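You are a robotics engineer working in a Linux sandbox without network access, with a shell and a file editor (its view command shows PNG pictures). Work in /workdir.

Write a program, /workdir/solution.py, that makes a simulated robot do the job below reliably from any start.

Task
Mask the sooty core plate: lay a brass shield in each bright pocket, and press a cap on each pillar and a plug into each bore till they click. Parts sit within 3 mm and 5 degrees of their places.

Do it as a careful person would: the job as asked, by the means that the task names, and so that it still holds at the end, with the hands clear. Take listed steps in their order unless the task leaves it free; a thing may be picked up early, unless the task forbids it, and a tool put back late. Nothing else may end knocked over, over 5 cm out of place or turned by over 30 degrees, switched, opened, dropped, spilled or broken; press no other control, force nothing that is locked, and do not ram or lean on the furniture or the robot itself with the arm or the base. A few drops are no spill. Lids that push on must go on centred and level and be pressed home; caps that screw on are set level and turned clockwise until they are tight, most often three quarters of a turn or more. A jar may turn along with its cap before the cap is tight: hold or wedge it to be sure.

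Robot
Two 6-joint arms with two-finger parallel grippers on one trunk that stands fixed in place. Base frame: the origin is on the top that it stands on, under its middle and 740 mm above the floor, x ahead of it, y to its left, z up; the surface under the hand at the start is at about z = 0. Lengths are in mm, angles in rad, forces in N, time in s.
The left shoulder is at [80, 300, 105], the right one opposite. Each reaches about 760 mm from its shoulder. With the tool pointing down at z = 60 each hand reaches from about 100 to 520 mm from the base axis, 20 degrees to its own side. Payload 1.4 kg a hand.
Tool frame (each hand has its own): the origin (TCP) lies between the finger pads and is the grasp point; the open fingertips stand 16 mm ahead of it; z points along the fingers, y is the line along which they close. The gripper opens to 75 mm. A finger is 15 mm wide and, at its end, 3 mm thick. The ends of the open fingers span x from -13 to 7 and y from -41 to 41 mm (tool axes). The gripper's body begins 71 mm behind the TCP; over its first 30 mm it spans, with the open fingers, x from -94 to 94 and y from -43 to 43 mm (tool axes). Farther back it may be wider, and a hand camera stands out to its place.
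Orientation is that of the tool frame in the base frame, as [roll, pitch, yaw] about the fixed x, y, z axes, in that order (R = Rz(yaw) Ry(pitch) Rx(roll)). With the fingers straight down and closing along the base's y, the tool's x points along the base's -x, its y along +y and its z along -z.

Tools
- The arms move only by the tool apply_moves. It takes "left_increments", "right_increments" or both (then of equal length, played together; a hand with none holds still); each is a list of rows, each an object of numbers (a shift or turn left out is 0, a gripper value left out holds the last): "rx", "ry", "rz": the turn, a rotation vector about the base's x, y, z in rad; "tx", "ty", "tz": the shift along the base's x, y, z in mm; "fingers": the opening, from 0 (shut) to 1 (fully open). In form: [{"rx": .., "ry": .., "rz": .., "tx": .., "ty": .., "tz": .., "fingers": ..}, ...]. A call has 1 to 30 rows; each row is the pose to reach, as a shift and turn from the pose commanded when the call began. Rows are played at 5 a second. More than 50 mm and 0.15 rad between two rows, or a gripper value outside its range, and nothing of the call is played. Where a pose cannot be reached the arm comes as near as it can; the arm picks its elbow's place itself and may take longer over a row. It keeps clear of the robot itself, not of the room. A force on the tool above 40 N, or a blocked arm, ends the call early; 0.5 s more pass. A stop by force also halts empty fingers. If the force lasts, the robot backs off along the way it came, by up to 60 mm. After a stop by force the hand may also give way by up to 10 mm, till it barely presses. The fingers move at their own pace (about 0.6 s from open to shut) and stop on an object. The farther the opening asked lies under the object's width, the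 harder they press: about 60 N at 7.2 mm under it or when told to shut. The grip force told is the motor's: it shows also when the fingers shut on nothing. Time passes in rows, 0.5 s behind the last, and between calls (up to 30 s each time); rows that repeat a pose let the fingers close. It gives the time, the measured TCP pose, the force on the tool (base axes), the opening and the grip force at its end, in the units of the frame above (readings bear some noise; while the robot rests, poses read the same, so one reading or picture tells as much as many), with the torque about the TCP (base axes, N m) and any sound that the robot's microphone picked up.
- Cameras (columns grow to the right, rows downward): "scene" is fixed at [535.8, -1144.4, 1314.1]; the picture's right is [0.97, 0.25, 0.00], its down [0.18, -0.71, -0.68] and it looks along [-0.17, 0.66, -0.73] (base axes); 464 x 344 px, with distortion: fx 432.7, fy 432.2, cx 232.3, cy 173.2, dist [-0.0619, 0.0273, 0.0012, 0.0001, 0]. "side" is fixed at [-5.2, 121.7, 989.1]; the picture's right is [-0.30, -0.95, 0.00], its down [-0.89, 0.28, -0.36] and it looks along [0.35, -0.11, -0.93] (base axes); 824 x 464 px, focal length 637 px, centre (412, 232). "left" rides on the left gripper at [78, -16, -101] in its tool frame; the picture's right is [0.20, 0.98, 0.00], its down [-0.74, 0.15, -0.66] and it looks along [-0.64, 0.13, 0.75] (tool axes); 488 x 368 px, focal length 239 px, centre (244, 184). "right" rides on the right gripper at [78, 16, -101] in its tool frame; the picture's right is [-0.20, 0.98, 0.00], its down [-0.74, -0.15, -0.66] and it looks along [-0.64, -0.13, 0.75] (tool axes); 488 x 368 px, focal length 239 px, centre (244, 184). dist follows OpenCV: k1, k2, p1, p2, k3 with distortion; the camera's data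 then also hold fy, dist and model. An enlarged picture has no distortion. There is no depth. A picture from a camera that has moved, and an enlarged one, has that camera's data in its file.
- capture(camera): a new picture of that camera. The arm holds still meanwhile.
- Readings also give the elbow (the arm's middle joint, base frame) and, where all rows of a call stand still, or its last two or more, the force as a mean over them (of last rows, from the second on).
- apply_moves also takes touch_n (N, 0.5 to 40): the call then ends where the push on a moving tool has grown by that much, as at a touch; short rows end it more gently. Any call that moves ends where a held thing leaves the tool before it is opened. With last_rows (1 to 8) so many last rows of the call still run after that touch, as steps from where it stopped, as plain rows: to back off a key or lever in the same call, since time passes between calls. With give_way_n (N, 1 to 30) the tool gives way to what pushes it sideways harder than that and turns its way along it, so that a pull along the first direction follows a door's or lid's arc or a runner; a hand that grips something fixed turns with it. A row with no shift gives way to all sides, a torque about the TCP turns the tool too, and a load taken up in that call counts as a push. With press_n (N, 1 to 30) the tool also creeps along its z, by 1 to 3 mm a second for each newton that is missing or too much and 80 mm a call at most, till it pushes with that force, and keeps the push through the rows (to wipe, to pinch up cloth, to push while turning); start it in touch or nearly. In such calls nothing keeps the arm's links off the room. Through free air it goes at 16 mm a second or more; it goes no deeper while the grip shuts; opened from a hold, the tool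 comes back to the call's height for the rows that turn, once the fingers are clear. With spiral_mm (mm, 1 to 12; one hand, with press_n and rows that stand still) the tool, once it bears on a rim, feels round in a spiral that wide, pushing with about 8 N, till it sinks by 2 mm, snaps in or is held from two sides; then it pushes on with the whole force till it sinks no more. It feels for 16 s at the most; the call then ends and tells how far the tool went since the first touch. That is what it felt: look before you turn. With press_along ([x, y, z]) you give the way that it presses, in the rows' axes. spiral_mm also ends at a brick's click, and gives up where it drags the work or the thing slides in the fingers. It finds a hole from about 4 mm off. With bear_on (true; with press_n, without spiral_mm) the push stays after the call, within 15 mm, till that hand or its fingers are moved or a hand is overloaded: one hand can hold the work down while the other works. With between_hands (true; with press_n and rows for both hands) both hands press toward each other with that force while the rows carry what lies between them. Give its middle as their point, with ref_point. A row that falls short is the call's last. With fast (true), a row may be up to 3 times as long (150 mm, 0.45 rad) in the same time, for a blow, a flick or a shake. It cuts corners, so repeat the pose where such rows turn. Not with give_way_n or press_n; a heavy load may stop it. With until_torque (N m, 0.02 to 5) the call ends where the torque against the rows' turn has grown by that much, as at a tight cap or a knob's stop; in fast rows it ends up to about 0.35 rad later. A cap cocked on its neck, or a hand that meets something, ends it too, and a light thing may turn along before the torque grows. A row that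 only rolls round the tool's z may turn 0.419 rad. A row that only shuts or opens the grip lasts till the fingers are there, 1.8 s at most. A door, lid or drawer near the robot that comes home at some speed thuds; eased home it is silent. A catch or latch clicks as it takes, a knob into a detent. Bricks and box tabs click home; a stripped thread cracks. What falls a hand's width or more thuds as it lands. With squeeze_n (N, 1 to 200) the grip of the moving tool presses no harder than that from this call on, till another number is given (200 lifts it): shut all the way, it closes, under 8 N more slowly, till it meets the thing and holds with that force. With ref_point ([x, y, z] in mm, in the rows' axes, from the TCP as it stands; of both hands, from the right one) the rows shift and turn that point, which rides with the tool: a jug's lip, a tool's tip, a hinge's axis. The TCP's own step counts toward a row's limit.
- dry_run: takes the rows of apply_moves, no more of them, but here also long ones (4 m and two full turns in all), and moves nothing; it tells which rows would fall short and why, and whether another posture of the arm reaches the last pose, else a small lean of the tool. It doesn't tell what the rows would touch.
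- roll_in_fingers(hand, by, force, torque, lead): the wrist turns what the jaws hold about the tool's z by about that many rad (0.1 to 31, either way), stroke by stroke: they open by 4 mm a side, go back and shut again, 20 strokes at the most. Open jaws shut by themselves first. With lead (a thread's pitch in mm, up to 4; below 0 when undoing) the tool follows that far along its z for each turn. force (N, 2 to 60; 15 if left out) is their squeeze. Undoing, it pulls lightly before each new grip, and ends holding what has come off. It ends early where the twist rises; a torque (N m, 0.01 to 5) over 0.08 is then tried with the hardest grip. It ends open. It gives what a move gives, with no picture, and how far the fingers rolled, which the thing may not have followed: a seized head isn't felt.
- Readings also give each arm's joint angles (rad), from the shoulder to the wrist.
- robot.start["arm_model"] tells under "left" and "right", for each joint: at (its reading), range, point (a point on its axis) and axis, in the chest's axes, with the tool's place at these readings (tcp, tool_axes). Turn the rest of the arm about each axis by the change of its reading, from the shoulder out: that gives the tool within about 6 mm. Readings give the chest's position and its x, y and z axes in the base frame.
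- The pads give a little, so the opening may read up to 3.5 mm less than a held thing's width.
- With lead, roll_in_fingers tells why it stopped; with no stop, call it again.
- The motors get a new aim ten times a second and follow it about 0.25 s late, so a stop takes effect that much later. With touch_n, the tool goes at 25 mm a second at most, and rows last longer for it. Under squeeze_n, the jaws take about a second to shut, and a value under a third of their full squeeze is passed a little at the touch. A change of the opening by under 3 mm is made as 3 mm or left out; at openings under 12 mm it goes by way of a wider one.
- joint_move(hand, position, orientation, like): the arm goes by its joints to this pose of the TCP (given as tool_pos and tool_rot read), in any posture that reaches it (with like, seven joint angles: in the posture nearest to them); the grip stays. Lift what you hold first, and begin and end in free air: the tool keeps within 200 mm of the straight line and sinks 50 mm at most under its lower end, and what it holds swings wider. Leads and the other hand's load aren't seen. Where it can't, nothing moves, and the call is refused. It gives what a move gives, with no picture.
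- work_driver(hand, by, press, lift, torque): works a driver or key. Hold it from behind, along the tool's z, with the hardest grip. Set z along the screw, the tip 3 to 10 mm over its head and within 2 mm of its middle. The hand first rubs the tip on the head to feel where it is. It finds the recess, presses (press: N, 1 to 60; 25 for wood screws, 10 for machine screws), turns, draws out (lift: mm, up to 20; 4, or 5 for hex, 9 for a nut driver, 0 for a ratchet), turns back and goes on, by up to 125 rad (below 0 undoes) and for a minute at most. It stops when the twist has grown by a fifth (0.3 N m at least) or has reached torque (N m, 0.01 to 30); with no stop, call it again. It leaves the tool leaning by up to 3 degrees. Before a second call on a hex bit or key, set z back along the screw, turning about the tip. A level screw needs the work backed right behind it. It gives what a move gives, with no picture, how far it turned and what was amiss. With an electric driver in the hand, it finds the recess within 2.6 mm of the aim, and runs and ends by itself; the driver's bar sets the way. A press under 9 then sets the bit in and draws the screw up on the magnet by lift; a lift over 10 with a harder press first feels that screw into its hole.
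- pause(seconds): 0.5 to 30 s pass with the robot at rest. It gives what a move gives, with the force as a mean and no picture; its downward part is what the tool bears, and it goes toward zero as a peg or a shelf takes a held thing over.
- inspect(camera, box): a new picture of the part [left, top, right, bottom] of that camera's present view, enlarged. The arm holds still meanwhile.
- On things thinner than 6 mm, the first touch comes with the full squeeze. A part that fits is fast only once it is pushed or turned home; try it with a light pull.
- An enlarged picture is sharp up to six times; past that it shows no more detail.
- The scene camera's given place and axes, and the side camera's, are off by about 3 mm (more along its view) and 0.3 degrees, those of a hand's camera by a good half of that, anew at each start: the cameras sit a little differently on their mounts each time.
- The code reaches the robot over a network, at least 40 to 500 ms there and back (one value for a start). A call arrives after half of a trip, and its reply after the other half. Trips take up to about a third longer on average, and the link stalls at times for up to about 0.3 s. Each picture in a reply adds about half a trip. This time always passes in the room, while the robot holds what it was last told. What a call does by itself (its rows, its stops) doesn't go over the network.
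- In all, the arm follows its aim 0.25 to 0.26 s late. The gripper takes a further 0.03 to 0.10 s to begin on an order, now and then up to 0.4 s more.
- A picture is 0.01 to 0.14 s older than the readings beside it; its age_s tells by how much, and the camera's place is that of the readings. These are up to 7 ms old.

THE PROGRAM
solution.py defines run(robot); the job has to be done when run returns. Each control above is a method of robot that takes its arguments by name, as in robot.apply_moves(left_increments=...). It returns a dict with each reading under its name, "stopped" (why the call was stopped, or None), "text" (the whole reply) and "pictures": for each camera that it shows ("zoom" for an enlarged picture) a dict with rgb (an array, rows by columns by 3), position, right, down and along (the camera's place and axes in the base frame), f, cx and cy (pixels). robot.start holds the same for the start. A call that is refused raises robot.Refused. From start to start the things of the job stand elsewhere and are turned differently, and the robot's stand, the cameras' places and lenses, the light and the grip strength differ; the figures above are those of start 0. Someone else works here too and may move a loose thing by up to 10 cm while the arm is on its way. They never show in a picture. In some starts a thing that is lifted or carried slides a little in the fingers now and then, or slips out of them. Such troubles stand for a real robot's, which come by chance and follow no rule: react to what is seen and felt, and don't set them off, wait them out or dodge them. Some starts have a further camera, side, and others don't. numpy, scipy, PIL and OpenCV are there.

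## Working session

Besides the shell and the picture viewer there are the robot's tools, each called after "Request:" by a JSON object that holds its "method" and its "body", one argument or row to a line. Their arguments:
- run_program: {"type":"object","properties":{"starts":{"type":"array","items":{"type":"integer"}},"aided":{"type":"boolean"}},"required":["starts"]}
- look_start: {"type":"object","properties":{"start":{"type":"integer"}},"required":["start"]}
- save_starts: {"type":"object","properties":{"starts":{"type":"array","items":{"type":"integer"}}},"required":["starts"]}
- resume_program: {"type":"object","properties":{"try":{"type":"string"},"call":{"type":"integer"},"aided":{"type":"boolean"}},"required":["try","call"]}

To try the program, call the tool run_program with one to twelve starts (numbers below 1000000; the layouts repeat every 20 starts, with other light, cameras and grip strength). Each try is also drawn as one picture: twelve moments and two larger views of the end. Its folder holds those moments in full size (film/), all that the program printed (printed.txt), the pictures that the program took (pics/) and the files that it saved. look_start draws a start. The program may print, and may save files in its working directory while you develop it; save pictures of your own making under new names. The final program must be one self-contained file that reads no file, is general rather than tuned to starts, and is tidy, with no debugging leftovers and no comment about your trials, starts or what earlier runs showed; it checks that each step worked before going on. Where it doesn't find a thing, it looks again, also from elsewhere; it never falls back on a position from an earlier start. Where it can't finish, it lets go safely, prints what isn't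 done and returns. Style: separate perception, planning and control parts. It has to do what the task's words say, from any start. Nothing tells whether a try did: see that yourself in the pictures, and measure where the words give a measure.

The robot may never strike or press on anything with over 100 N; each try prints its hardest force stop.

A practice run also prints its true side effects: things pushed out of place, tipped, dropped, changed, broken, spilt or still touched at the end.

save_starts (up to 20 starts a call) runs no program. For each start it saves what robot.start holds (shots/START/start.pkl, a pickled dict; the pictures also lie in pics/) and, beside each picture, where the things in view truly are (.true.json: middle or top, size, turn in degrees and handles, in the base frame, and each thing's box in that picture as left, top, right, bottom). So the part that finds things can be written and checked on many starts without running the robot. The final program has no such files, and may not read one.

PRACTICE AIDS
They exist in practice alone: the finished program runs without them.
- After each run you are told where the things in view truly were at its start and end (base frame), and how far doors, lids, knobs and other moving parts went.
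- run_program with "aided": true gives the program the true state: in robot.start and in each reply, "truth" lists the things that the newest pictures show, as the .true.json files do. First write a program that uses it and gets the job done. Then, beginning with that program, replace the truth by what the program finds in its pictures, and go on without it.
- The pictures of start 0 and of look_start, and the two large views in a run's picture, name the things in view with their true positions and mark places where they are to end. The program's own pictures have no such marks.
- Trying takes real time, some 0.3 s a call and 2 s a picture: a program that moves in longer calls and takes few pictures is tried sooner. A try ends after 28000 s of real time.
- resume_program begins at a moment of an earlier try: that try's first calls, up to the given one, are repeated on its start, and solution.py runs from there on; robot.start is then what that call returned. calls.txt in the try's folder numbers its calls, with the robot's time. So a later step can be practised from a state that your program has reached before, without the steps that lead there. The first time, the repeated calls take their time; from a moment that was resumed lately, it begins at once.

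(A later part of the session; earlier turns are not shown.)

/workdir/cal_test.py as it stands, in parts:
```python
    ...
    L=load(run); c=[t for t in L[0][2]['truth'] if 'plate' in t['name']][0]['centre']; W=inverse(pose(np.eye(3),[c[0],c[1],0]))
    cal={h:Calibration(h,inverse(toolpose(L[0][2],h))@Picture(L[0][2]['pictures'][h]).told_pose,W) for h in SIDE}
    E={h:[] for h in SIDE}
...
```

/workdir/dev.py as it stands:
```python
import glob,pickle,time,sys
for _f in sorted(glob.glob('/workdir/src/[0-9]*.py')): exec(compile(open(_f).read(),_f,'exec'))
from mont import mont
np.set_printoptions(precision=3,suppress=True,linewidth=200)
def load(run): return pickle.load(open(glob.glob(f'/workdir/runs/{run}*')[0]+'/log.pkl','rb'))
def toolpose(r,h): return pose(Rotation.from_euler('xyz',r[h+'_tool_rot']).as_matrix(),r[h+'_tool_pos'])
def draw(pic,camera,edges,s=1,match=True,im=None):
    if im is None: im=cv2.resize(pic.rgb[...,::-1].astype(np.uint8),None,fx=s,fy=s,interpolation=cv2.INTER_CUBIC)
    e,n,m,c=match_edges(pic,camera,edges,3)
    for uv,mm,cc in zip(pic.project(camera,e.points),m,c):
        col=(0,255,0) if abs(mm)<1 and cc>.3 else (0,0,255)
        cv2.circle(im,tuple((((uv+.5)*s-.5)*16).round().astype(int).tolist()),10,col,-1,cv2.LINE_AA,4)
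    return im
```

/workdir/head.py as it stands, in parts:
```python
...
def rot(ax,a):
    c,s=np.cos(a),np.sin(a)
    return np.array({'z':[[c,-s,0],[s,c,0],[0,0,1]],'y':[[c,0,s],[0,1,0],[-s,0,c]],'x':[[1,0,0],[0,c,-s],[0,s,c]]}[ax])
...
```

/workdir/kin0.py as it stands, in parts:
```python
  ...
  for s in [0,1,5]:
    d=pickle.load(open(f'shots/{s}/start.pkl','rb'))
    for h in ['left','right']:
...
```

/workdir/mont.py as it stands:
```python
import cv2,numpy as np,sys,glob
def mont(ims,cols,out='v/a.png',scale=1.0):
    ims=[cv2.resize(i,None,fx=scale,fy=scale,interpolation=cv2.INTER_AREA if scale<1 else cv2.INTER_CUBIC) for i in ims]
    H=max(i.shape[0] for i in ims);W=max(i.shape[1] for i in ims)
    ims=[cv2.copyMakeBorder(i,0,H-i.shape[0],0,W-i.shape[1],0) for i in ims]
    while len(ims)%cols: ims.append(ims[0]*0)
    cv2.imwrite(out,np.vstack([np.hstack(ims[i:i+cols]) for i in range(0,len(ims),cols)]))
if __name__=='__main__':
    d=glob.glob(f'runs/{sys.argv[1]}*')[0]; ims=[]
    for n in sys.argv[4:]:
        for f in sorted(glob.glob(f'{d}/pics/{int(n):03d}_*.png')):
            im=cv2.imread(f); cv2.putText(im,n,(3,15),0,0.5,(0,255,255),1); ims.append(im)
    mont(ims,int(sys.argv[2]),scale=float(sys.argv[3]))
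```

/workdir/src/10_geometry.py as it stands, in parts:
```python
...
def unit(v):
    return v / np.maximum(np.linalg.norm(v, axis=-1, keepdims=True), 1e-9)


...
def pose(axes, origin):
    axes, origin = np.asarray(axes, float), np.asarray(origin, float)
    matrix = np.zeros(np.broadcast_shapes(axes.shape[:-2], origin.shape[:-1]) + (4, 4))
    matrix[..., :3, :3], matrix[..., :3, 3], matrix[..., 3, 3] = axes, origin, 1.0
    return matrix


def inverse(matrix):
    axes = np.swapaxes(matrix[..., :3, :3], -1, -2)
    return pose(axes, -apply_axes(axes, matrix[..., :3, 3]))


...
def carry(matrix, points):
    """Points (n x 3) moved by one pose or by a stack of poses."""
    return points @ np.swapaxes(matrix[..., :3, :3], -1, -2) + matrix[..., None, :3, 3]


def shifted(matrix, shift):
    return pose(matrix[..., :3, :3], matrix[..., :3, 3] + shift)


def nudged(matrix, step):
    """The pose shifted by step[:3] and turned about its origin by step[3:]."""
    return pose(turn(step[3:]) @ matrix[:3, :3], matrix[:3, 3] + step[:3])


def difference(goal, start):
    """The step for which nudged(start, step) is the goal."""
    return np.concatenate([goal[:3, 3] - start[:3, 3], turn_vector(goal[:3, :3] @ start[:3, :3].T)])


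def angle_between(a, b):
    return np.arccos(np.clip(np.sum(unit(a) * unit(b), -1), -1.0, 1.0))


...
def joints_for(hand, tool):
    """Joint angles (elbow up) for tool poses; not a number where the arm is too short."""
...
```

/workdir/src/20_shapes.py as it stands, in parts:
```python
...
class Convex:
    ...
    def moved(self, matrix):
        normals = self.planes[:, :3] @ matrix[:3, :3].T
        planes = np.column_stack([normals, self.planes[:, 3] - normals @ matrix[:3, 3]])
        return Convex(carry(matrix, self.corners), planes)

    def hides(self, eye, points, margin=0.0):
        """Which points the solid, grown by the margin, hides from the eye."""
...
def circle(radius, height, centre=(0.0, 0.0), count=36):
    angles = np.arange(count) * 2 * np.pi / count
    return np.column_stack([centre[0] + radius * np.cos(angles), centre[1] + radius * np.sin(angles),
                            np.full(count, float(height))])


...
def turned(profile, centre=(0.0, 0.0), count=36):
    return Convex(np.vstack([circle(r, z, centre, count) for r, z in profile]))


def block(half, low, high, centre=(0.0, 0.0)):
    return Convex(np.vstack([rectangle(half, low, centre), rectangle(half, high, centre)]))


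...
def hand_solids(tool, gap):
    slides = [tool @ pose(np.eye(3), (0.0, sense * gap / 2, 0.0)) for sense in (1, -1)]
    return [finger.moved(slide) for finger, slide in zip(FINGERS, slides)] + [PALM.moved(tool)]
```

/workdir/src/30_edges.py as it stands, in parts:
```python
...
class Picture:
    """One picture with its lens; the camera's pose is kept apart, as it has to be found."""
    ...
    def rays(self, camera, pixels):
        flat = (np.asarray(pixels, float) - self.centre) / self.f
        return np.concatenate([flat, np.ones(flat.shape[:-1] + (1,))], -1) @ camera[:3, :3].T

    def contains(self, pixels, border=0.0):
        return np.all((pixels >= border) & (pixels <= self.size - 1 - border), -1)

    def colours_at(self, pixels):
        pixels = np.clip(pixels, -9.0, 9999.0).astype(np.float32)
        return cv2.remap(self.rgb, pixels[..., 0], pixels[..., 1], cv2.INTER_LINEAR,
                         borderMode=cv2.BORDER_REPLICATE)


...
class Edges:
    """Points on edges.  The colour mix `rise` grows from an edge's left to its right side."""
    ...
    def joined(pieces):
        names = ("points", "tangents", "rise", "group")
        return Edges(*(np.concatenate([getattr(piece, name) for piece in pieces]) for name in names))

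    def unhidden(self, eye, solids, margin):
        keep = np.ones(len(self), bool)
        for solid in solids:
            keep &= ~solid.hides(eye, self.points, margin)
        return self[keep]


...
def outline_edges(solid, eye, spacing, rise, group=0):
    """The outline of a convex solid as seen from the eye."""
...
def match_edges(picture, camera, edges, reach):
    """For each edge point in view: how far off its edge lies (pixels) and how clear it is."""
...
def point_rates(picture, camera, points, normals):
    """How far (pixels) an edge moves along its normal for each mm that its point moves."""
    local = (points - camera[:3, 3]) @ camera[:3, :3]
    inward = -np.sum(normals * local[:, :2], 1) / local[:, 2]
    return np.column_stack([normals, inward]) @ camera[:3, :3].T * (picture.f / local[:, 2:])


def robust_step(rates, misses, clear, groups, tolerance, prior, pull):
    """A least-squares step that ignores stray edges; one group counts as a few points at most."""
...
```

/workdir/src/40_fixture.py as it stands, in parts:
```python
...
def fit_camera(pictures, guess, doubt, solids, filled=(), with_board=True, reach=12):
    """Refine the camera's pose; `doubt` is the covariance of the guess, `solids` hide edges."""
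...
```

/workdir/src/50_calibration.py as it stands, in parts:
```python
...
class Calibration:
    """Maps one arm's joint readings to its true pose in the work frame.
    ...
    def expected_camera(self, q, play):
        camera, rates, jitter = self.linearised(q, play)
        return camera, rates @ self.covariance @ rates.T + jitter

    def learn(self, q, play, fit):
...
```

View /workdir/v/a.png

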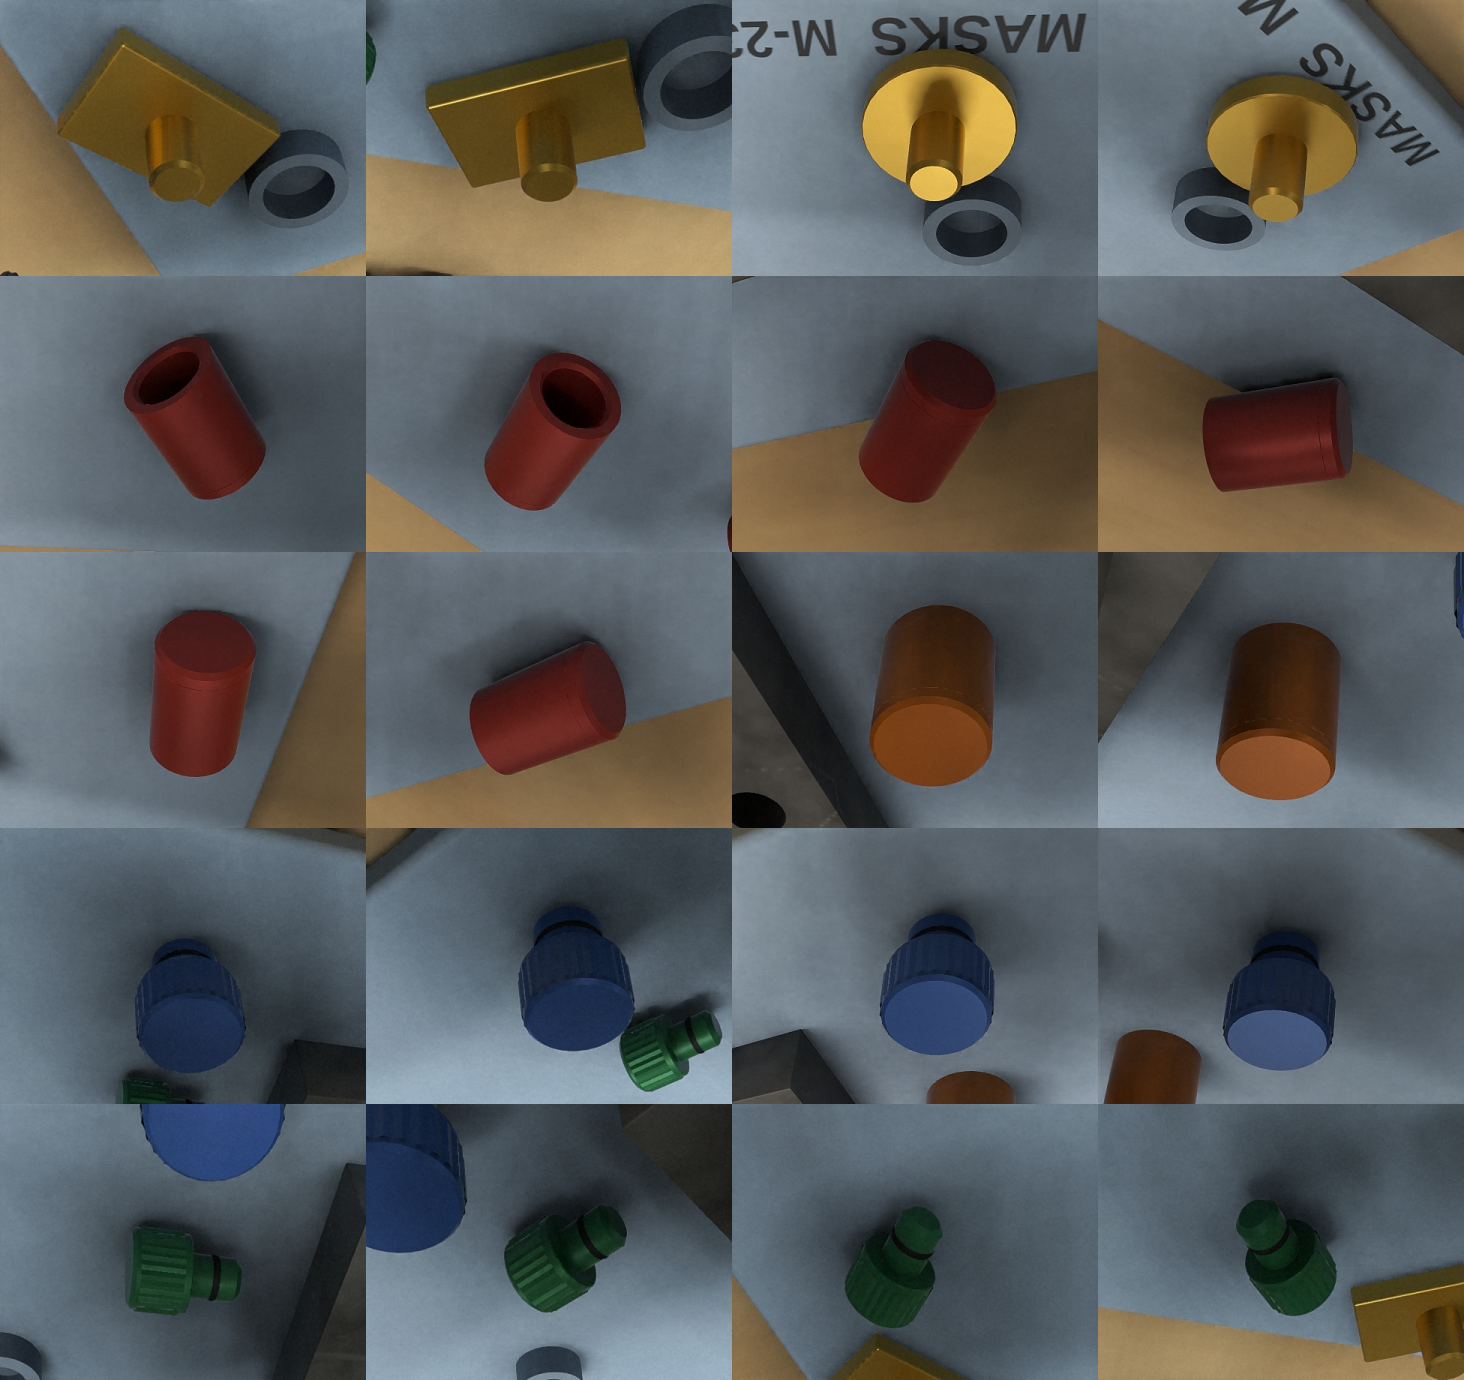

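```bash
cd /workdir; cat > colstat.py <<'E'
from dev import *
import json
S={}
def board_colour(rgb):
    p=rgb.reshape(-1,3).astype(float)+4
    lr=np.log(p[:,0]/p[:,1]); lb=np.log(p[:,2]/p[:,1])
    k=(lb-lr>0.1)&(lb-lr<0.75)&(p[:,1]>70)&(p.max(1)<250)
    return np.median(p[k],0),np.median(lr[k]),np.median(lb[k]),k.mean()
cols={'pillar cap':(0,0,255),'wide pillar cap':(0,140,255),'large bore plug':(255,80,0),'small bore plug':(0,200,0),'round shield':(0,255,255),'oblong shield':(0,255,255),'blue t-shirt':(255,0,255)}
im=np.zeros((900,900,3),np.uint8); bg=np.zeros((900,900))
for s in range(20):
    st=pickle.load(open(f'shots/{s}/start.pkl','rb'))
    for h in ('left','right'):
        rgb=st['pictures'][h]['rgb'][...,:3]; c,lr0,lb0,sh=board_colour(rgb); print(s,h,c,round(lr0,2),round(lb0,2),round(sh,2),end=' | ' if h=='left' else '\n')
        p=cv2.GaussianBlur(rgb.astype(np.float32),(0,0),0.7)+4; u=np.log(p[...,0]/p[...,1])-lr0; v=np.log(p[...,2]/p[...,1])-lb0
        X=np.clip((u+1.5)*220,0,899).astype(int); Y=np.clip((v+2.6)*220,0,899).astype(int); free=p.max(2)>35
        for t in json.load(open(f'shots/{s}/pics/000_{h}.true.json'))['things']:
            if t['name'] in cols and 'box' in t:
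                l,tp,r,b=t['box']; free[max(tp-2,0):b+2,max(l-2,0):r+2]=False
                w,hh=r-l,b-tp; sl=(slice(tp+hh*3//10,b-hh*3//10),slice(l+w*3//10,r-w*3//10)); k=p[sl].max(2)>35
                im[Y[sl][k],X[sl][k]]=cols[t['name']]
        np.add.at(bg,(Y[free],X[free]),1)
g=np.clip(np.log1p(bg)*35,0,255).astype(np.uint8); g=np.dstack([g]*3)
for a in np.arange(-2.5,2.6,.5):
    for I in (im,g):
        x=int((a+1.5)*220); y=int((a+2.6)*220); I[:,x:x+1]|=60; I[y:y+1]|=60
        cv2.putText(I,str(a),(x,12),0,.4,(255,255,255)); cv2.putText(I,str(a),(0,y),0,.4,(255,255,255))
mont([im,g],2,scale=.9)
E
python colstat.py
```

```text
0 left [151. 165. 177.] -0.09 0.07 0.23 | 0 right [148. 169. 184.] -0.14 0.09 0.28
1 left [164. 175. 186.] -0.07 0.06 0.21 | 1 right [160. 173. 188.] -0.09 0.08 0.3
2 left [123. 139. 152.] -0.12 0.09 0.22 | 2 right [135. 152. 161.] -0.12 0.06 0.31
3 left [146. 169. 186.] -0.14 0.1 0.21 | 3 right [146. 168. 183.] -0.14 0.08 0.26
4 left [172. 193. 210.] -0.12 0.09 0.12 | 4 right [134. 155. 174.] -0.14 0.12 0.14
5 left [163. 182. 196.] -0.12 0.07 0.22 | 5 right [134. 158. 176.] -0.17 0.11 0.17
6 left [147. 167. 183.] -0.13 0.1 0.22 | 6 right [124. 137. 149.] -0.1 0.09 0.17
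7 left [138. 157. 171.] -0.12 0.09 0.27 | 7 right [171. 194. 212.] -0.13 0.1 0.26
8 left [ 93.5  99.5 104. ] -0.06 0.04 0.0 | 8 right [153. 175. 194.] -0.14 0.1 0.28
9 left [145. 153. 163.] -0.05 0.07 0.25 | 9 right [140. 158. 176.] -0.12 0.11 0.22
10 left [131. 147. 163.] -0.12 0.11 0.23 | 10 right [154. 171. 191.] -0.11 0.11 0.28
11 left [191. 213. 232.] -0.11 0.08 0.13 | 11 right [163. 181. 196.] -0.11 0.08 0.25
12 left [138. 153. 163.] -0.1 0.06 0.12 | 12 right [137. 154. 170.] -0.12 0.1 0.25
13 left [125. 140. 156.] -0.12 0.11 0.16 | 13 right [135. 149. 166.] -0.1 0.11 0.27
14 left [157. 176. 188.] -0.12 0.07 0.22 | 14 right [136. 157. 172.] -0.14 0.1 0.26
15 left [151. 161. 170.] -0.07 0.05 0.22 | 15 right [127. 145. 160.] -0.14 0.1 0.27
16 left [ 90.  96. 100.] -0.06 0.05 0.03 | 16 right [169. 192. 210.] -0.14 0.1 0.26
17 left [141. 165. 186.] -0.16 0.11 0.22 | 17 right [148. 168. 182.] -0.13 0.08 0.21
18 left [175. 194. 210.] -0.1 0.08 0.09 | 18 right [165. 185. 203.] -0.12 0.09 0.28
19 left [154. 171. 186.] -0.1 0.08 0.23 | 19 right [145. 163. 176.] -0.12 0.08 0.29
```

View /workdir/v/a.png

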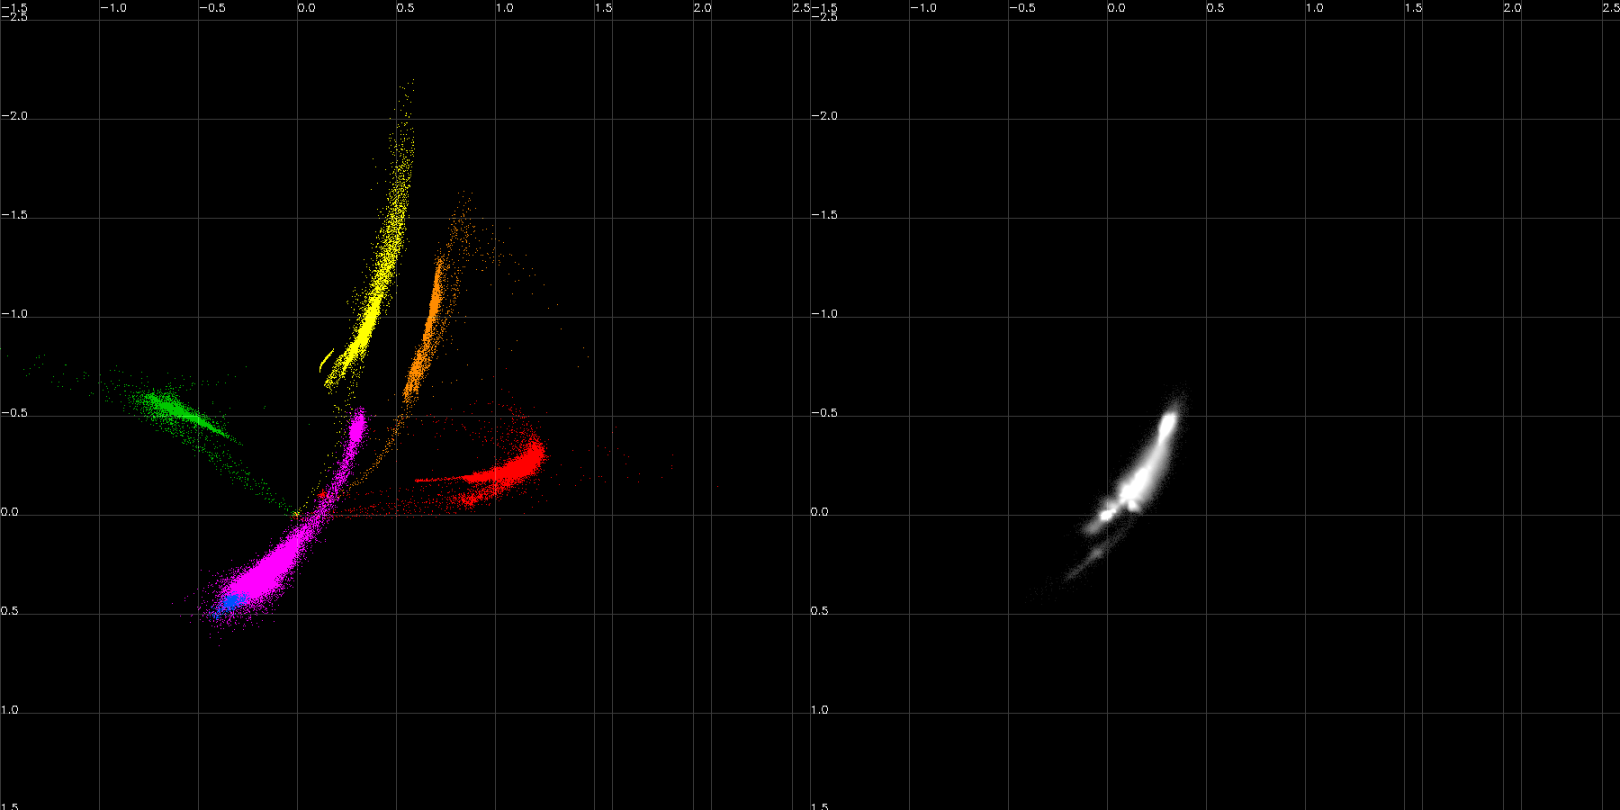

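```bash
cd /workdir; ls
```

```text
ba.py
cal_test.py
colstat.py
dev.py
err.py
err2.py
explore_head.py
head.py
kin0.py
kin1.py
layouts.txt
loc0.py
loc1.pkl
loc1.py
mont.py
ortho.py
pics
rect.py
runs
shots
solution.py
src
start0
v
```

```bash
cd /workdir; cat > src/25_kinds.py <<'E'


@dataclass(eq=False)
class Kind:
    """One sort of part.  Its frame has the origin in the middle of its foot and z toward its top."""

    name: str
    colour: str
    solids: list
    grip_height: float
    grip_radius: float
    seats: list
    entry: float
    mouth: float = 0.0
    oblong: bool = False

    def __post_init__(self):
        self.corners = np.vstack([solid.corners for solid in self.solids])
        self.height = self.corners[:, 2].max()
        self.middle = UP * self.height / 2
        self.radius = np.linalg.norm(self.corners - self.middle, axis=1).max()
        self.clicks = self.colour != "brass"


def shield(name, leaf, pocket):
    knob = turned([(6.0, 6.0), (6.0, 24.0), (5.0, 25.0)])
    return Kind(name, "brass", [leaf, knob], 17.0, 6.0, [np.array([*pocket[:2], POCKET_FLOOR])],
                PLATE_TOP - POCKET_FLOOR, oblong=np.ndim(pocket[2]) > 0)


def cap(name, colour, radius, pillars):
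    body = turned([(radius, 0.0), (radius, 31.7), (radius - 1.3, 33.0)])
    return Kind(name, colour, [body], 23.0, radius, [np.array([x, y, PLATE_TOP]) for x, y, _ in pillars],
                PILLAR_TOP - PLATE_TOP, mouth=pillars[0][2] + 0.5)


def plug(name, colour, stem, head, bores):
    solids = [turned([(stem - 1.5, 0.0), (stem, 1.5), (stem, 15.0)]),
              turned([(head - 1.5, 15.0), (head, 16.5), (head, 27.5), (head - 1.5, 29.0)])]
    return Kind(name, colour, solids, 24.0, head, [np.array([x, y, PLATE_TOP - 15.0]) for x, y, _ in bores], 15.0)


KINDS = (
    shield("round shield", turned([(19.5, 0.0), (20.0, 0.5), (20.0, 5.5), (19.5, 6.0)]), ROUND_POCKET),
    shield("oblong shield", block((25.0, 16.0), 0.0, 6.0), OBLONG_POCKET),
    cap("wide cap", "orange", 15.0, PILLARS[3:]),
    cap("cap", "red", 12.0, PILLARS[:3]),
    plug("large plug", "blue", 9.2, 13.5, BORES[2:]),
    plug("small plug", "green", 5.7, 10.0, BORES[:2]),
)


@dataclass(eq=False)
class Part:
    kind: Kind
    place: np.ndarray
    share: float = 0.0
    end_known: bool = True

    @property
    def middle(self):
        return carry(self.place, self.kind.middle[None])[0]

    @property
    def tilt(self):
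        return angle_between(self.place[:3, 2], UP)

    @property
    def solids(self):
        return [solid.moved(self.place) for solid in self.kind.solids]


def ground_height(point):
    """The height of the table, board or plate under a point."""
    for half, top in ((PLATE_HALF, PLATE_TOP), (BOARD_HALF, BOARD_TOP)):
        if np.all(abs(point[:2]) < half):
            return top
    return 0.0


def resting(kind, axes, spot):
    """The place of a part with these axes whose middle is over the spot and which touches the ground."""
    origin = np.append(spot[:2] - (axes @ kind.middle)[:2], ground_height(spot) - (kind.corners @ axes[2]).min())
    return pose(axes, origin)
E
cat > src/45_parts.py <<'E'
# ----------------------------------------------------------------------------
# Perception: finding the parts by colour and fitting their shapes
# ----------------------------------------------------------------------------

BOARD_HUE = np.array([-0.115, 0.09])
# Mixes of red, green and blue that are higher on a part than on anything around it.
TINTS = {"red": (1.0, -1.5, 0.0), "orange": (0.9, -0.7, -1.0), "brass": (-0.25, 1.1, -1.5),
         "blue": (-0.4, -0.9, 0.9), "green": (-0.9, 1.0, -0.6)}


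def colour_masks(picture):
    """Where each part colour shows, with the board taken as the measure of the colour cast."""
    rgb = cv2.GaussianBlur(picture.rgb, (0, 0), 0.7) + 4.0
    hue = np.log(rgb[..., ::2] / rgb[..., 1:2]) - BOARD_HUE
    board = (np.linalg.norm(hue, axis=2) < 0.09) & (rgb[..., 1] > 70.0) & (rgb.max(2) < 250.0)
    if board.mean() > 0.03:
        hue -= np.median(hue[board], 0)
    red, blue = hue[..., 0], hue[..., 1]
    rules = {"red": (red > 0.5) & (blue > -0.62 * red),
             "orange": (red > np.maximum(0.47, 0.32 - 0.23 * blue)) & (blue < -0.62 * red),
             "brass": (red > -0.05) & (red < 0.32 - 0.23 * blue) & (blue < -0.42 - 0.9 * np.minimum(red, 0.4)),
             "blue": (blue > 0.22) & (red < 0.15),
             "green": (red < -0.15) & (blue < -0.1) & (red + blue < -0.45)}
    return {colour: rule & (rgb.max(2) > 20.0) for colour, rule in rules.items()}


class View:
    """A picture whose camera has been placed, with the solids that may hide parts from it."""

    def __init__(self, picture, camera, screens):
        self.picture, self.camera, self.screens = picture, camera, screens
        self.eye = camera[:3, 3]
        self.masks = colour_masks(picture)
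        self.covered = self.shadow(screens, 0.01 * picture.f)

    def project(self, points):
        return self.picture.project(self.camera, points)

    def scale_at(self, point):
        """Pixels to the millimetre."""
        return self.picture.f / max((point - self.eye) @ self.camera[:3, 2], 1.0)

    def point_at(self, pixel, height):
        ray = self.picture.rays(self.camera, pixel)
        return self.eye + ray * (height - self.eye[2]) / min(ray[2], -1e-3)

    def shadow(self, solids, margin=0.0):
        """The pixels that these solids take up."""
        image = np.zeros(self.picture.rgb.shape[:2], np.uint8)
        for solid in solids:
            ahead = (solid.corners - self.eye) @ self.camera[:3, 2] > 5.0
            if ahead.sum() > 2:
                outline = cv2.convexHull(np.clip(self.project(solid.corners[ahead]) * 8, -4e4, 4e4).astype(np.int32))
                cv2.fillConvexPoly(image, outline, 1, shift=3)
                if margin >= 0.5:
                    cv2.polylines(image, [outline], True, 1, int(2 * margin), shift=3)
        return image > 0


def part_edges(part, view):
    """The outline of a part, less what is hidden."""
    solids, tint = part.solids, TINTS[part.kind.colour]
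    pieces = []
    for solid in solids:
        edges = outline_edges(solid, view.eye, 1.0, -np.array(tint))
        beyond = view.eye + 2.0 * (edges.points - view.eye)
        for other in solids:
            if other is not solid:
                keep = ~other.hides(view.eye, beyond, 0.4)
                edges, beyond = edges[keep], beyond[keep]
        pieces.append(edges)
    edges = Edges.joined(pieces).unhidden(view.eye, view.screens, 1.0)
    across = edges.tangents @ view.camera[:3, :2]
    edges.group = np.round(np.arctan2(across[:, 1], across[:, 0]) * 4 / np.pi).astype(int) % 8
    return edges


def fit_part(guess, views, doubt, reach=3.0):
    """Refine a part's place.  `doubt` is the covariance of its middle and axes; `reach` is in mm."""
    kind, prior = guess.kind, np.linalg.inv(doubt)
    to_foot = pose(np.eye(3), -kind.middle)
    start = centred = guess.place @ inverse(to_foot)
    weights = np.zeros(1)
    for span, tolerance in ((reach, reach / 2), (reach, reach / 3), (0.6 * reach, reach / 5),
                            (1.2, 0.35), (0.8, 0.2), (0.6, 0.15), (0.6, 0.15)):
        rows = []
        for view in views:
            scale = view.scale_at(centred[:3, 3])
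            edges = part_edges(Part(kind, centred @ to_foot), view)
            edges, normals, misses, clear = match_edges(view.picture, view.camera, edges, int(span * scale) + 2)
            rates = point_rates(view.picture, view.camera, edges.points, normals)
            rates = np.column_stack([rates, np.cross(edges.points - centred[:3, 3], rates)])
            spread = np.hypot(tolerance * scale, 0.5)
            rows.append((rates / spread, misses / spread, clear, edges.group))
        rates, misses, clear, groups = (np.concatenate(column) for column in zip(*rows))
        if len(misses) < 12:
            return Part(kind, guess.place, 0.0, guess.end_known)
        step, _, weights = robust_step(rates, misses, clear, groups, 1.0, prior, difference(start, centred))
        centred = nudged(centred, step)
    return Part(kind, centred @ to_foot, weights.mean(), guess.end_known)


def doubt_of(shift, swing, axes=np.eye(3)):
    """A covariance from the spreads along and about these axes."""
    frame = np.kron(np.eye(2), axes)
    return frame * np.concatenate([np.broadcast_to(shift, 3), np.broadcast_to(swing, 3)]) ** 2 @ frame.T


def likely_axes(kind):
    """Ways in which a part may have come to rest."""
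    headings = np.arange(16) * np.pi / 8
    spins = (0.0, np.pi / 2) if kind.oblong else (0.0,)
    level = [rot(2, heading) @ rot(1, tilt) for tilt in (0.0, np.pi)
             for heading in (np.arange(12) * np.pi / 12 if kind.oblong else (0.0,))]
    tilts = (1.05, np.pi / 2, 2.1) if kind.clicks else (0.4, np.pi / 2, 2.2)
    return level + [rot(2, heading) @ rot(1, tilt) @ rot(2, spin)
                    for tilt in tilts for heading in headings for spin in spins]


def rough_places(kind, view, mask, pixel, count):
    """The places near a pixel at which the part's shadow fits the mask best."""
    spot = view.point_at(pixel, BOARD_TOP + 13.0)
    spot = view.point_at(pixel, ground_height(spot) + 13.0)
    shrink = 20.0 / (kind.radius * view.scale_at(spot))
    warp = np.column_stack([shrink * np.eye(2), 56.0 - shrink * np.asarray(pixel)])
    evidence = np.where(mask, 1.0, np.where(view.covered, 0.0, -1.0)).astype(np.float32)
    evidence = cv2.warpAffine(cv2.GaussianBlur(evidence, (0, 0), 0.4 / shrink), warp, (112, 112))
    ranked = []
    for axes in likely_axes(kind):
        part = Part(kind, resting(kind, axes, spot))
        centre = view.project(part.middle)
        stencil = np.zeros((65, 65), np.uint8)
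        for solid in kind.solids:
            corners = (view.project(carry(part.place, solid.corners)) - centre) * shrink + 32.0
            cv2.fillConvexPoly(stencil, cv2.convexHull((corners * 8).astype(np.int32)), 1, shift=3)
        fringe = cv2.dilate(stencil, np.ones((7, 7))) - stencil
        scores = cv2.matchTemplate(evidence, stencil.astype(np.float32) - 0.6 * fringe, cv2.TM_CCORR)
        _, score, _, corner = cv2.minMaxLoc(scores)
        middle = view.point_at(pixel + (np.array(corner) - 24.0) / shrink, part.middle[2])
        ranked.append((score, Part(kind, shifted(part.place, middle - part.middle))))
    return [part for _, part in sorted(ranked, key=lambda entry: -entry[0])[:count]]


def flipped(part):
    return Part(part.kind, part.place @ pose(rot(0, np.pi), 2 * part.kind.middle), part.share, part.end_known)


def with_mouth_checked(part, view):
    """A cap turned end for end if the end that faces the camera says so: its mouth is dark."""
    kind = part.kind
    facing = unit(view.eye - part.middle) @ part.place[:3, 2]
    end = kind.height * (facing > 0)
    squareness = abs(unit(view.eye - carry(part.place, UP[None] * end)[0]) @ part.place[:3, 2])
    if abs(facing) < 0.3 or squareness < 0.2:
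        return part

    def brightness(radius):
        points = carry(part.place, circle(radius, end))
        seen = view.picture.contains(view.project(points))
        for screen in view.screens:
            seen &= ~screen.hides(view.eye, points, 1.0)
        return np.median(view.picture.colours_at(view.project(points[seen])[None])[..., 0]) if seen.sum() > 12 else np.nan

    ratio = brightness(0.65 * kind.mouth) / brightness(0.6 * kind.mouth + 0.4 * kind.grip_radius)
    if not (ratio < 0.75 or ratio > 0.85):
        return part
    part = flipped(part) if (ratio < 0.75) == (facing > 0) else part
    return Part(kind, part.place, part.share, True)


def overlap(part, view, mask):
    """The shares of the part's visible shadow that show its colour, and of the picture that it takes up."""
    shadow = view.shadow(part.solids) & ~view.covered
    return (mask & shadow).sum() / max(shadow.sum(), 1), shadow


def recognise(kinds, view, mask, pixel):
    """The part that best explains the patch of colour round a pixel."""
    fits = []
    for kind in kinds:
        for guess in rough_places(kind, view, mask, pixel, 8):
            part = fit_part(guess, [view], doubt_of(12.0, 0.35))
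            fits.append((part.share + 0.5 * overlap(part, view, mask)[0], part))
    part = max(fits, key=lambda entry: entry[0])[1]
    if part.kind.mouth:
        part.end_known = False
        part = with_mouth_checked(part, view)
        part = fit_part(part, [view], doubt_of(12.0, 0.35), 1.2)
    return part
E
cat > part_test.py <<'E'
from dev import *
L=load('005_start0'); T=L[0][2]['truth']; c=[t for t in T if 'plate' in t['name']][0]['centre']; W=inverse(pose(np.eye(3),[c[0],c[1],0]))
cal={h:Calibration(h,inverse(toolpose(L[0][2],h))@Picture(L[0][2]['pictures'][h]).told_pose,W) for h in SIDE}
names={'round shield':0,'oblong shield':1,'wide pillar cap':2,'pillar cap':3,'large bore plug':4,'small bore plug':5}
TT=[t for t in T if t['name'] in names for _ in (0,1)]; j=0; ims=[]; out=[]
for i,(n,k,r) in enumerate(L):
    if n!='capture': continue
    h=k['camera']; wide=Picture(r['pictures'][h]); zoom=Picture(L[i+1][2]['pictures']['zoom'])
    q=joints_for(h,toolpose(L[i-1][2],h)); play=np.zeros(6)
    gap=L[i-1][2][h+'_finger_gap']; C=cal[h]; g,doubt=C.expected_camera(q,play)
    f=fit_camera([wide],g,doubt*4,lambda cam:hand_solids(cam@inverse(C.seat),gap),reach=30 if len(C.sightings)<2 else 10)
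    if f.share>.5: C.learn(q,play,f)
    t=TT[j]; j+=1; kind=KINDS[names[t['name']]]
    v=View(zoom,f.camera,hand_solids(f.camera@inverse(C.seat),gap)); m=v.masks[kind.colour]
    nn,lab,st,ce=cv2.connectedComponentsWithStats(m.astype(np.uint8)); b=1+np.argmin([np.linalg.norm(ce[a]-[244,184])+1e3*(st[a,4]<2000) for a in range(1,nn)])
    t0=time.time(); p=recognise([kk for kk in KINDS if kk.colour==kind.colour],v,m,ce[b])
    ax=p.place[:3,2]
    print(j,round(f.share,2),p.kind.name,'err',(p.middle+[c[0],c[1],0]-t['centre']).round(1),'tilt %.1f head %.1f'%(np.degrees(p.tilt),np.degrees(np.arctan2(ax[1],ax[0]))),t['yaw'],t['tilt'],'share %.2f'%p.share,p.end_known,'%.2fs'%(time.time()-t0))
    im=zoom.rgb[...,::-1].astype(np.uint8).copy(); cs,_=cv2.findContours(m.astype(np.uint8),cv2.RETR_LIST,cv2.CHAIN_APPROX_NONE)
    ims.append(draw(zoom,v.camera,part_edges(p,v),im=im)); out.append((kind.name,p.place,v.picture,v.camera))
mont(ims,4,scale=.8); pickle.dump([(a,b,c.__dict__,d) for a,b,c,d in out],open('v/closeups.pkl','wb'))
E
python part_test.py
```

```text
Traceback (most recent call last):
  File "/workdir/part_test.py", line 16, in <module>
    t0=time.time(); p=recognise([kk for kk in KINDS if kk.colour==kind.colour],v,m,ce[b])
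                      ~~~~~~~~~^^^^^^^^^^^^^^^^^^^^^^^^^^^^^^^^^^^^^^^^^^^^^^^^^^^^^^^^^^
  File "/workdir/src/45_parts.py", line 181, in recognise
    for guess in rough_places(kind, view, mask, pixel, 8):
                 ~~~~~~~~~~~~^^^^^^^^^^^^^^^^^^^^^^^^^^^^
  File "/workdir/src/45_parts.py", line 137, in rough_places
    scores = cv2.matchTemplate(evidence, stencil.astype(np.float32) - 0.6 * fringe, cv2.TM_CCORR)
cv2.error: OpenCV(4.12.0) /io/opencv/modules/imgproc/src/templmatch.cpp:1168: error: (-215:Assertion failed) (depth == CV_8U || depth == CV_32F) && type == _templ.type() && _img.dims() <= 2 in function 'matchTemplate'
```

```bash
cd /workdir; sed -i 's/stencil.astype(np.float32) - 0.6 \* fringe, cv2.TM_CCORR/(stencil - 0.6 * fringe).astype(np.float32), cv2.TM_CCORR/' src/45_parts.py; python part_test.py
```

```text
1 0.95 oblong shield err [ 1.6 -0.7 -1.9] tilt 0.7 head -167.2 122.0 0 share 0.77 True 0.25s
2 0.78 oblong shield err [ 0.5 -0.8 -0.4] tilt 0.3 head 112.6 122.0 0 share 0.76 True 0.24s
3 0.74 round shield err [  0.5   0.1 -18. ] tilt 177.5 head 11.6 -65.0 0 share 0.56 True 0.24s
4 0.77 round shield err [-0.3 -0.5  1.1] tilt 2.0 head -155.7 -65.0 0 share 0.52 True 0.25s
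5 0.78 cap err [0.4 0.4 0.4] tilt 89.1 head 27.5 -169.0 90 share 0.77 True 0.09s
6 0.87 cap err [0.4 0.2 0.5] tilt 89.0 head 27.0 -169.0 90 share 0.85 True 0.09s
7 0.8 cap err [-0.3  0.7  0.4] tilt 91.1 head 139.2 -74.0 90 share 0.69 True 0.09s
8 0.9 cap err [ 1.5 -0.1 -0. ] tilt 86.5 head -44.7 -74.0 90 share 0.64 False 0.09s
9 0.86 cap err [ 0.6  0.1 -0.2] tilt 91.9 head -174.8 2.0 90 share 0.77 True 0.09s
10 0.72 cap err [-0.3 -0.2  0.7] tilt 90.1 head -174.5 2.0 90 share 0.72 True 0.09s
11 0.76 wide cap err [ 0.1 -0.  -0.3] tilt 0.7 head -28.0 -102.0 0 share 0.78 True 0.09s
12 0.79 wide cap err [-0.  -0.  -0.2] tilt 0.0 head 91.2 -102.0 0 share 0.81 True 0.09s
13 0.77 large plug err [-3.1 -1.1  3.6] tilt 6.0 head -162.9 -93.0 0 share 0.78 True 0.09s
14 0.82 large plug err [-2.9  1.7  2.7] tilt 7.9 head 150.3 -93.0 0 share 0.77 True 0.10s
15 0.77 large plug err [-3.4  1.6  3.7] tilt 6.4 head 156.5 -38.0 0 share 0.83 True 0.09s
16 0.84 large plug err [-3.2 -1.6  2.7] tilt 8.3 head -155.3 -38.0 0 share 0.74 True 0.10s
17 0.79 small plug err [ 6.8  2.5 -7.7] tilt 84.9 head -94.4 89.0 90 share 0.43 True 0.10s
18 0.79 small plug err [-5.4  4.2  6.3] tilt 100.0 head -81.1 89.0 90 share 0.53 True 0.09s
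19 0.9 small plug err [-7.1  1.5  9.2] tilt 100.4 head -39.6 136.0 90 share 0.59 True 0.09s
20 0.83 small plug err [-2.9  6.8  7.3] tilt 97.3 head -48.2 136.0 90 share 0.67 True 0.09s
```

View /workdir/v/a.png

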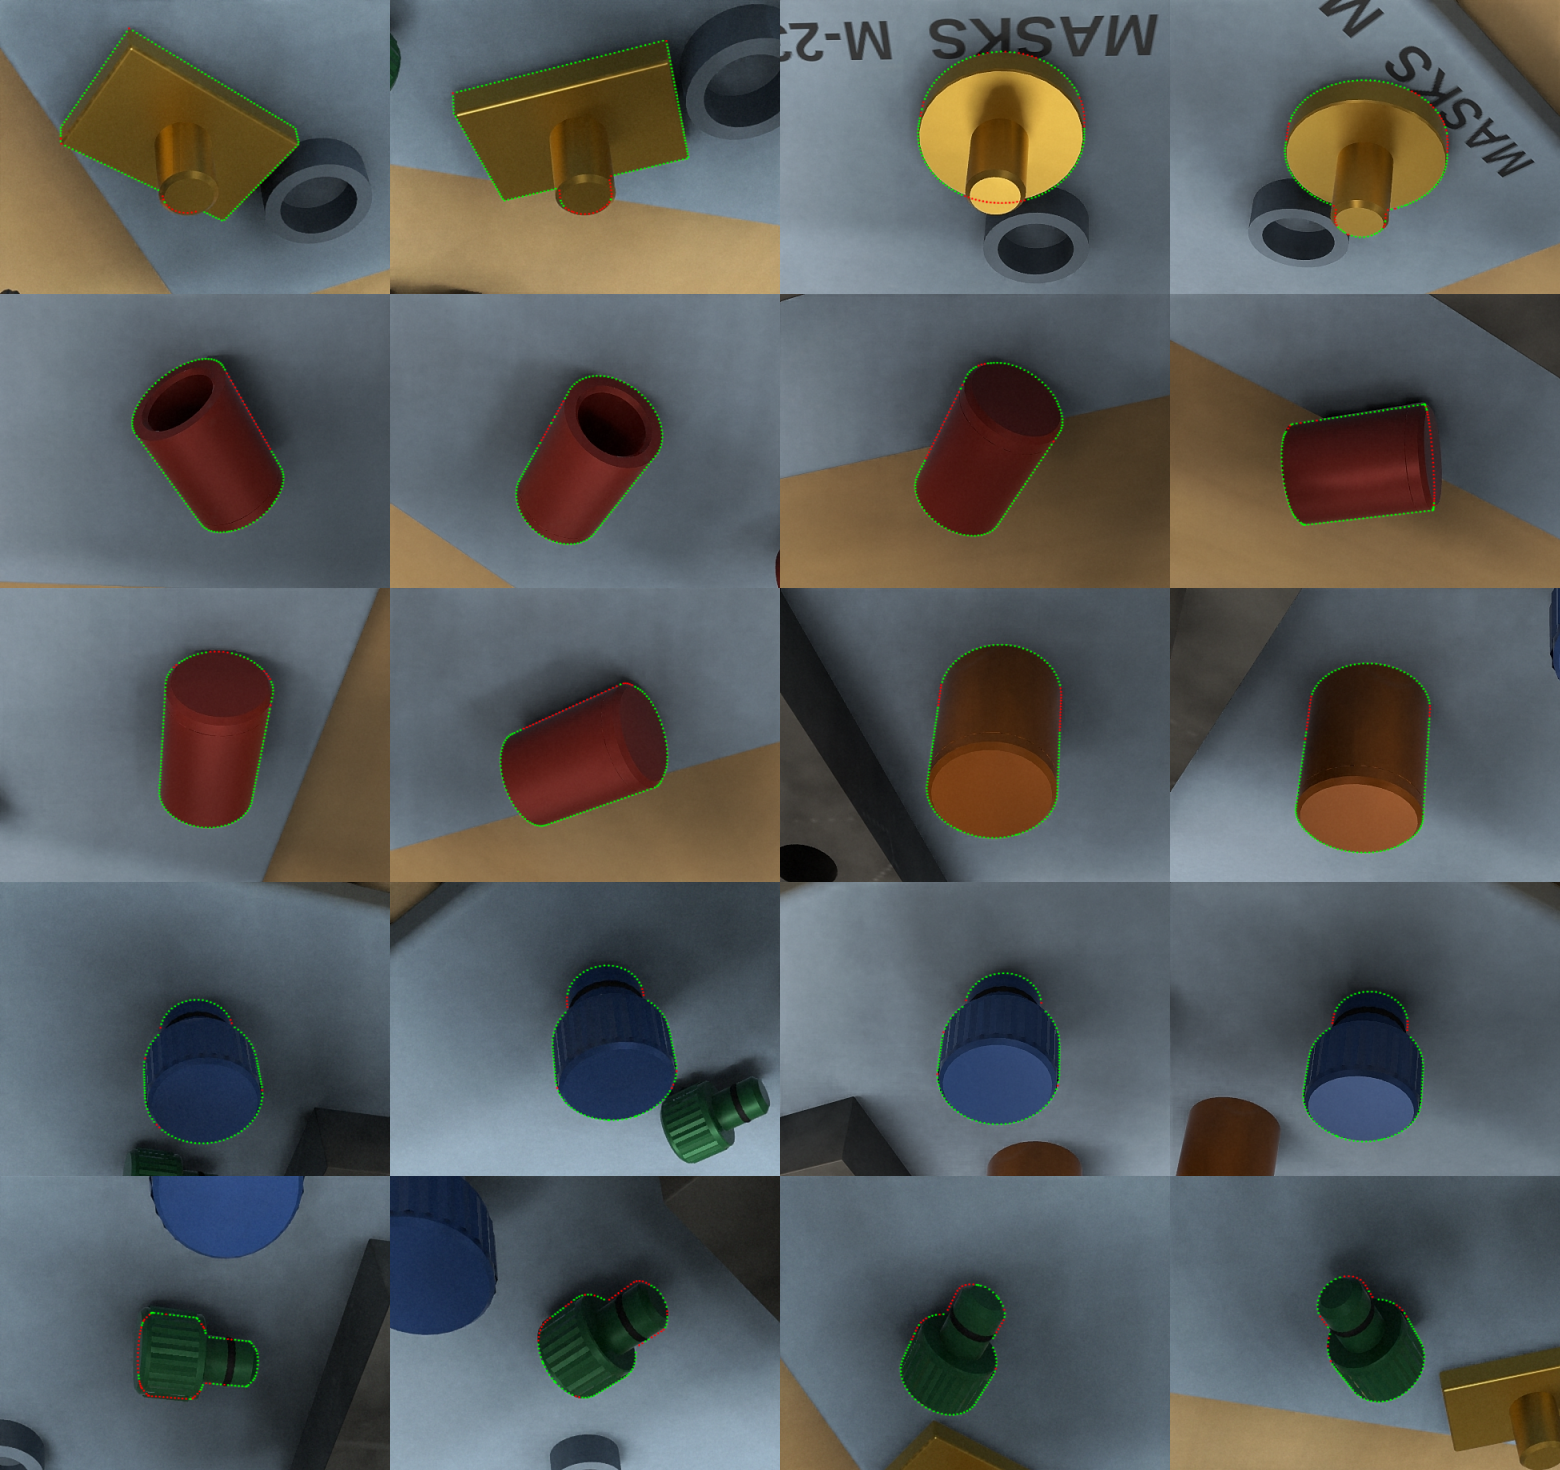

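```bash
cd /workdir; python - <<'E'
import glob,cv2
from mont import mont
f=sorted(glob.glob('runs/005_start0/pics/*zoom*.png'))
a=cv2.imread(f[16])[130:310,150:340]; b=cv2.imread(f[17])[110:290,170:360]; c=cv2.imread(f[13])[95:275,190:380];d=cv2.imread(f[3])[90:310,130:360]; e=cv2.imread(f[13])[220:368,320:488]
g=lambda im:(255*(im/255.)**0.55).astype('uint8')
mont([g(x) for x in (a,b,c,d)],2,scale=3.6)
E
```

```text
(no output)
```

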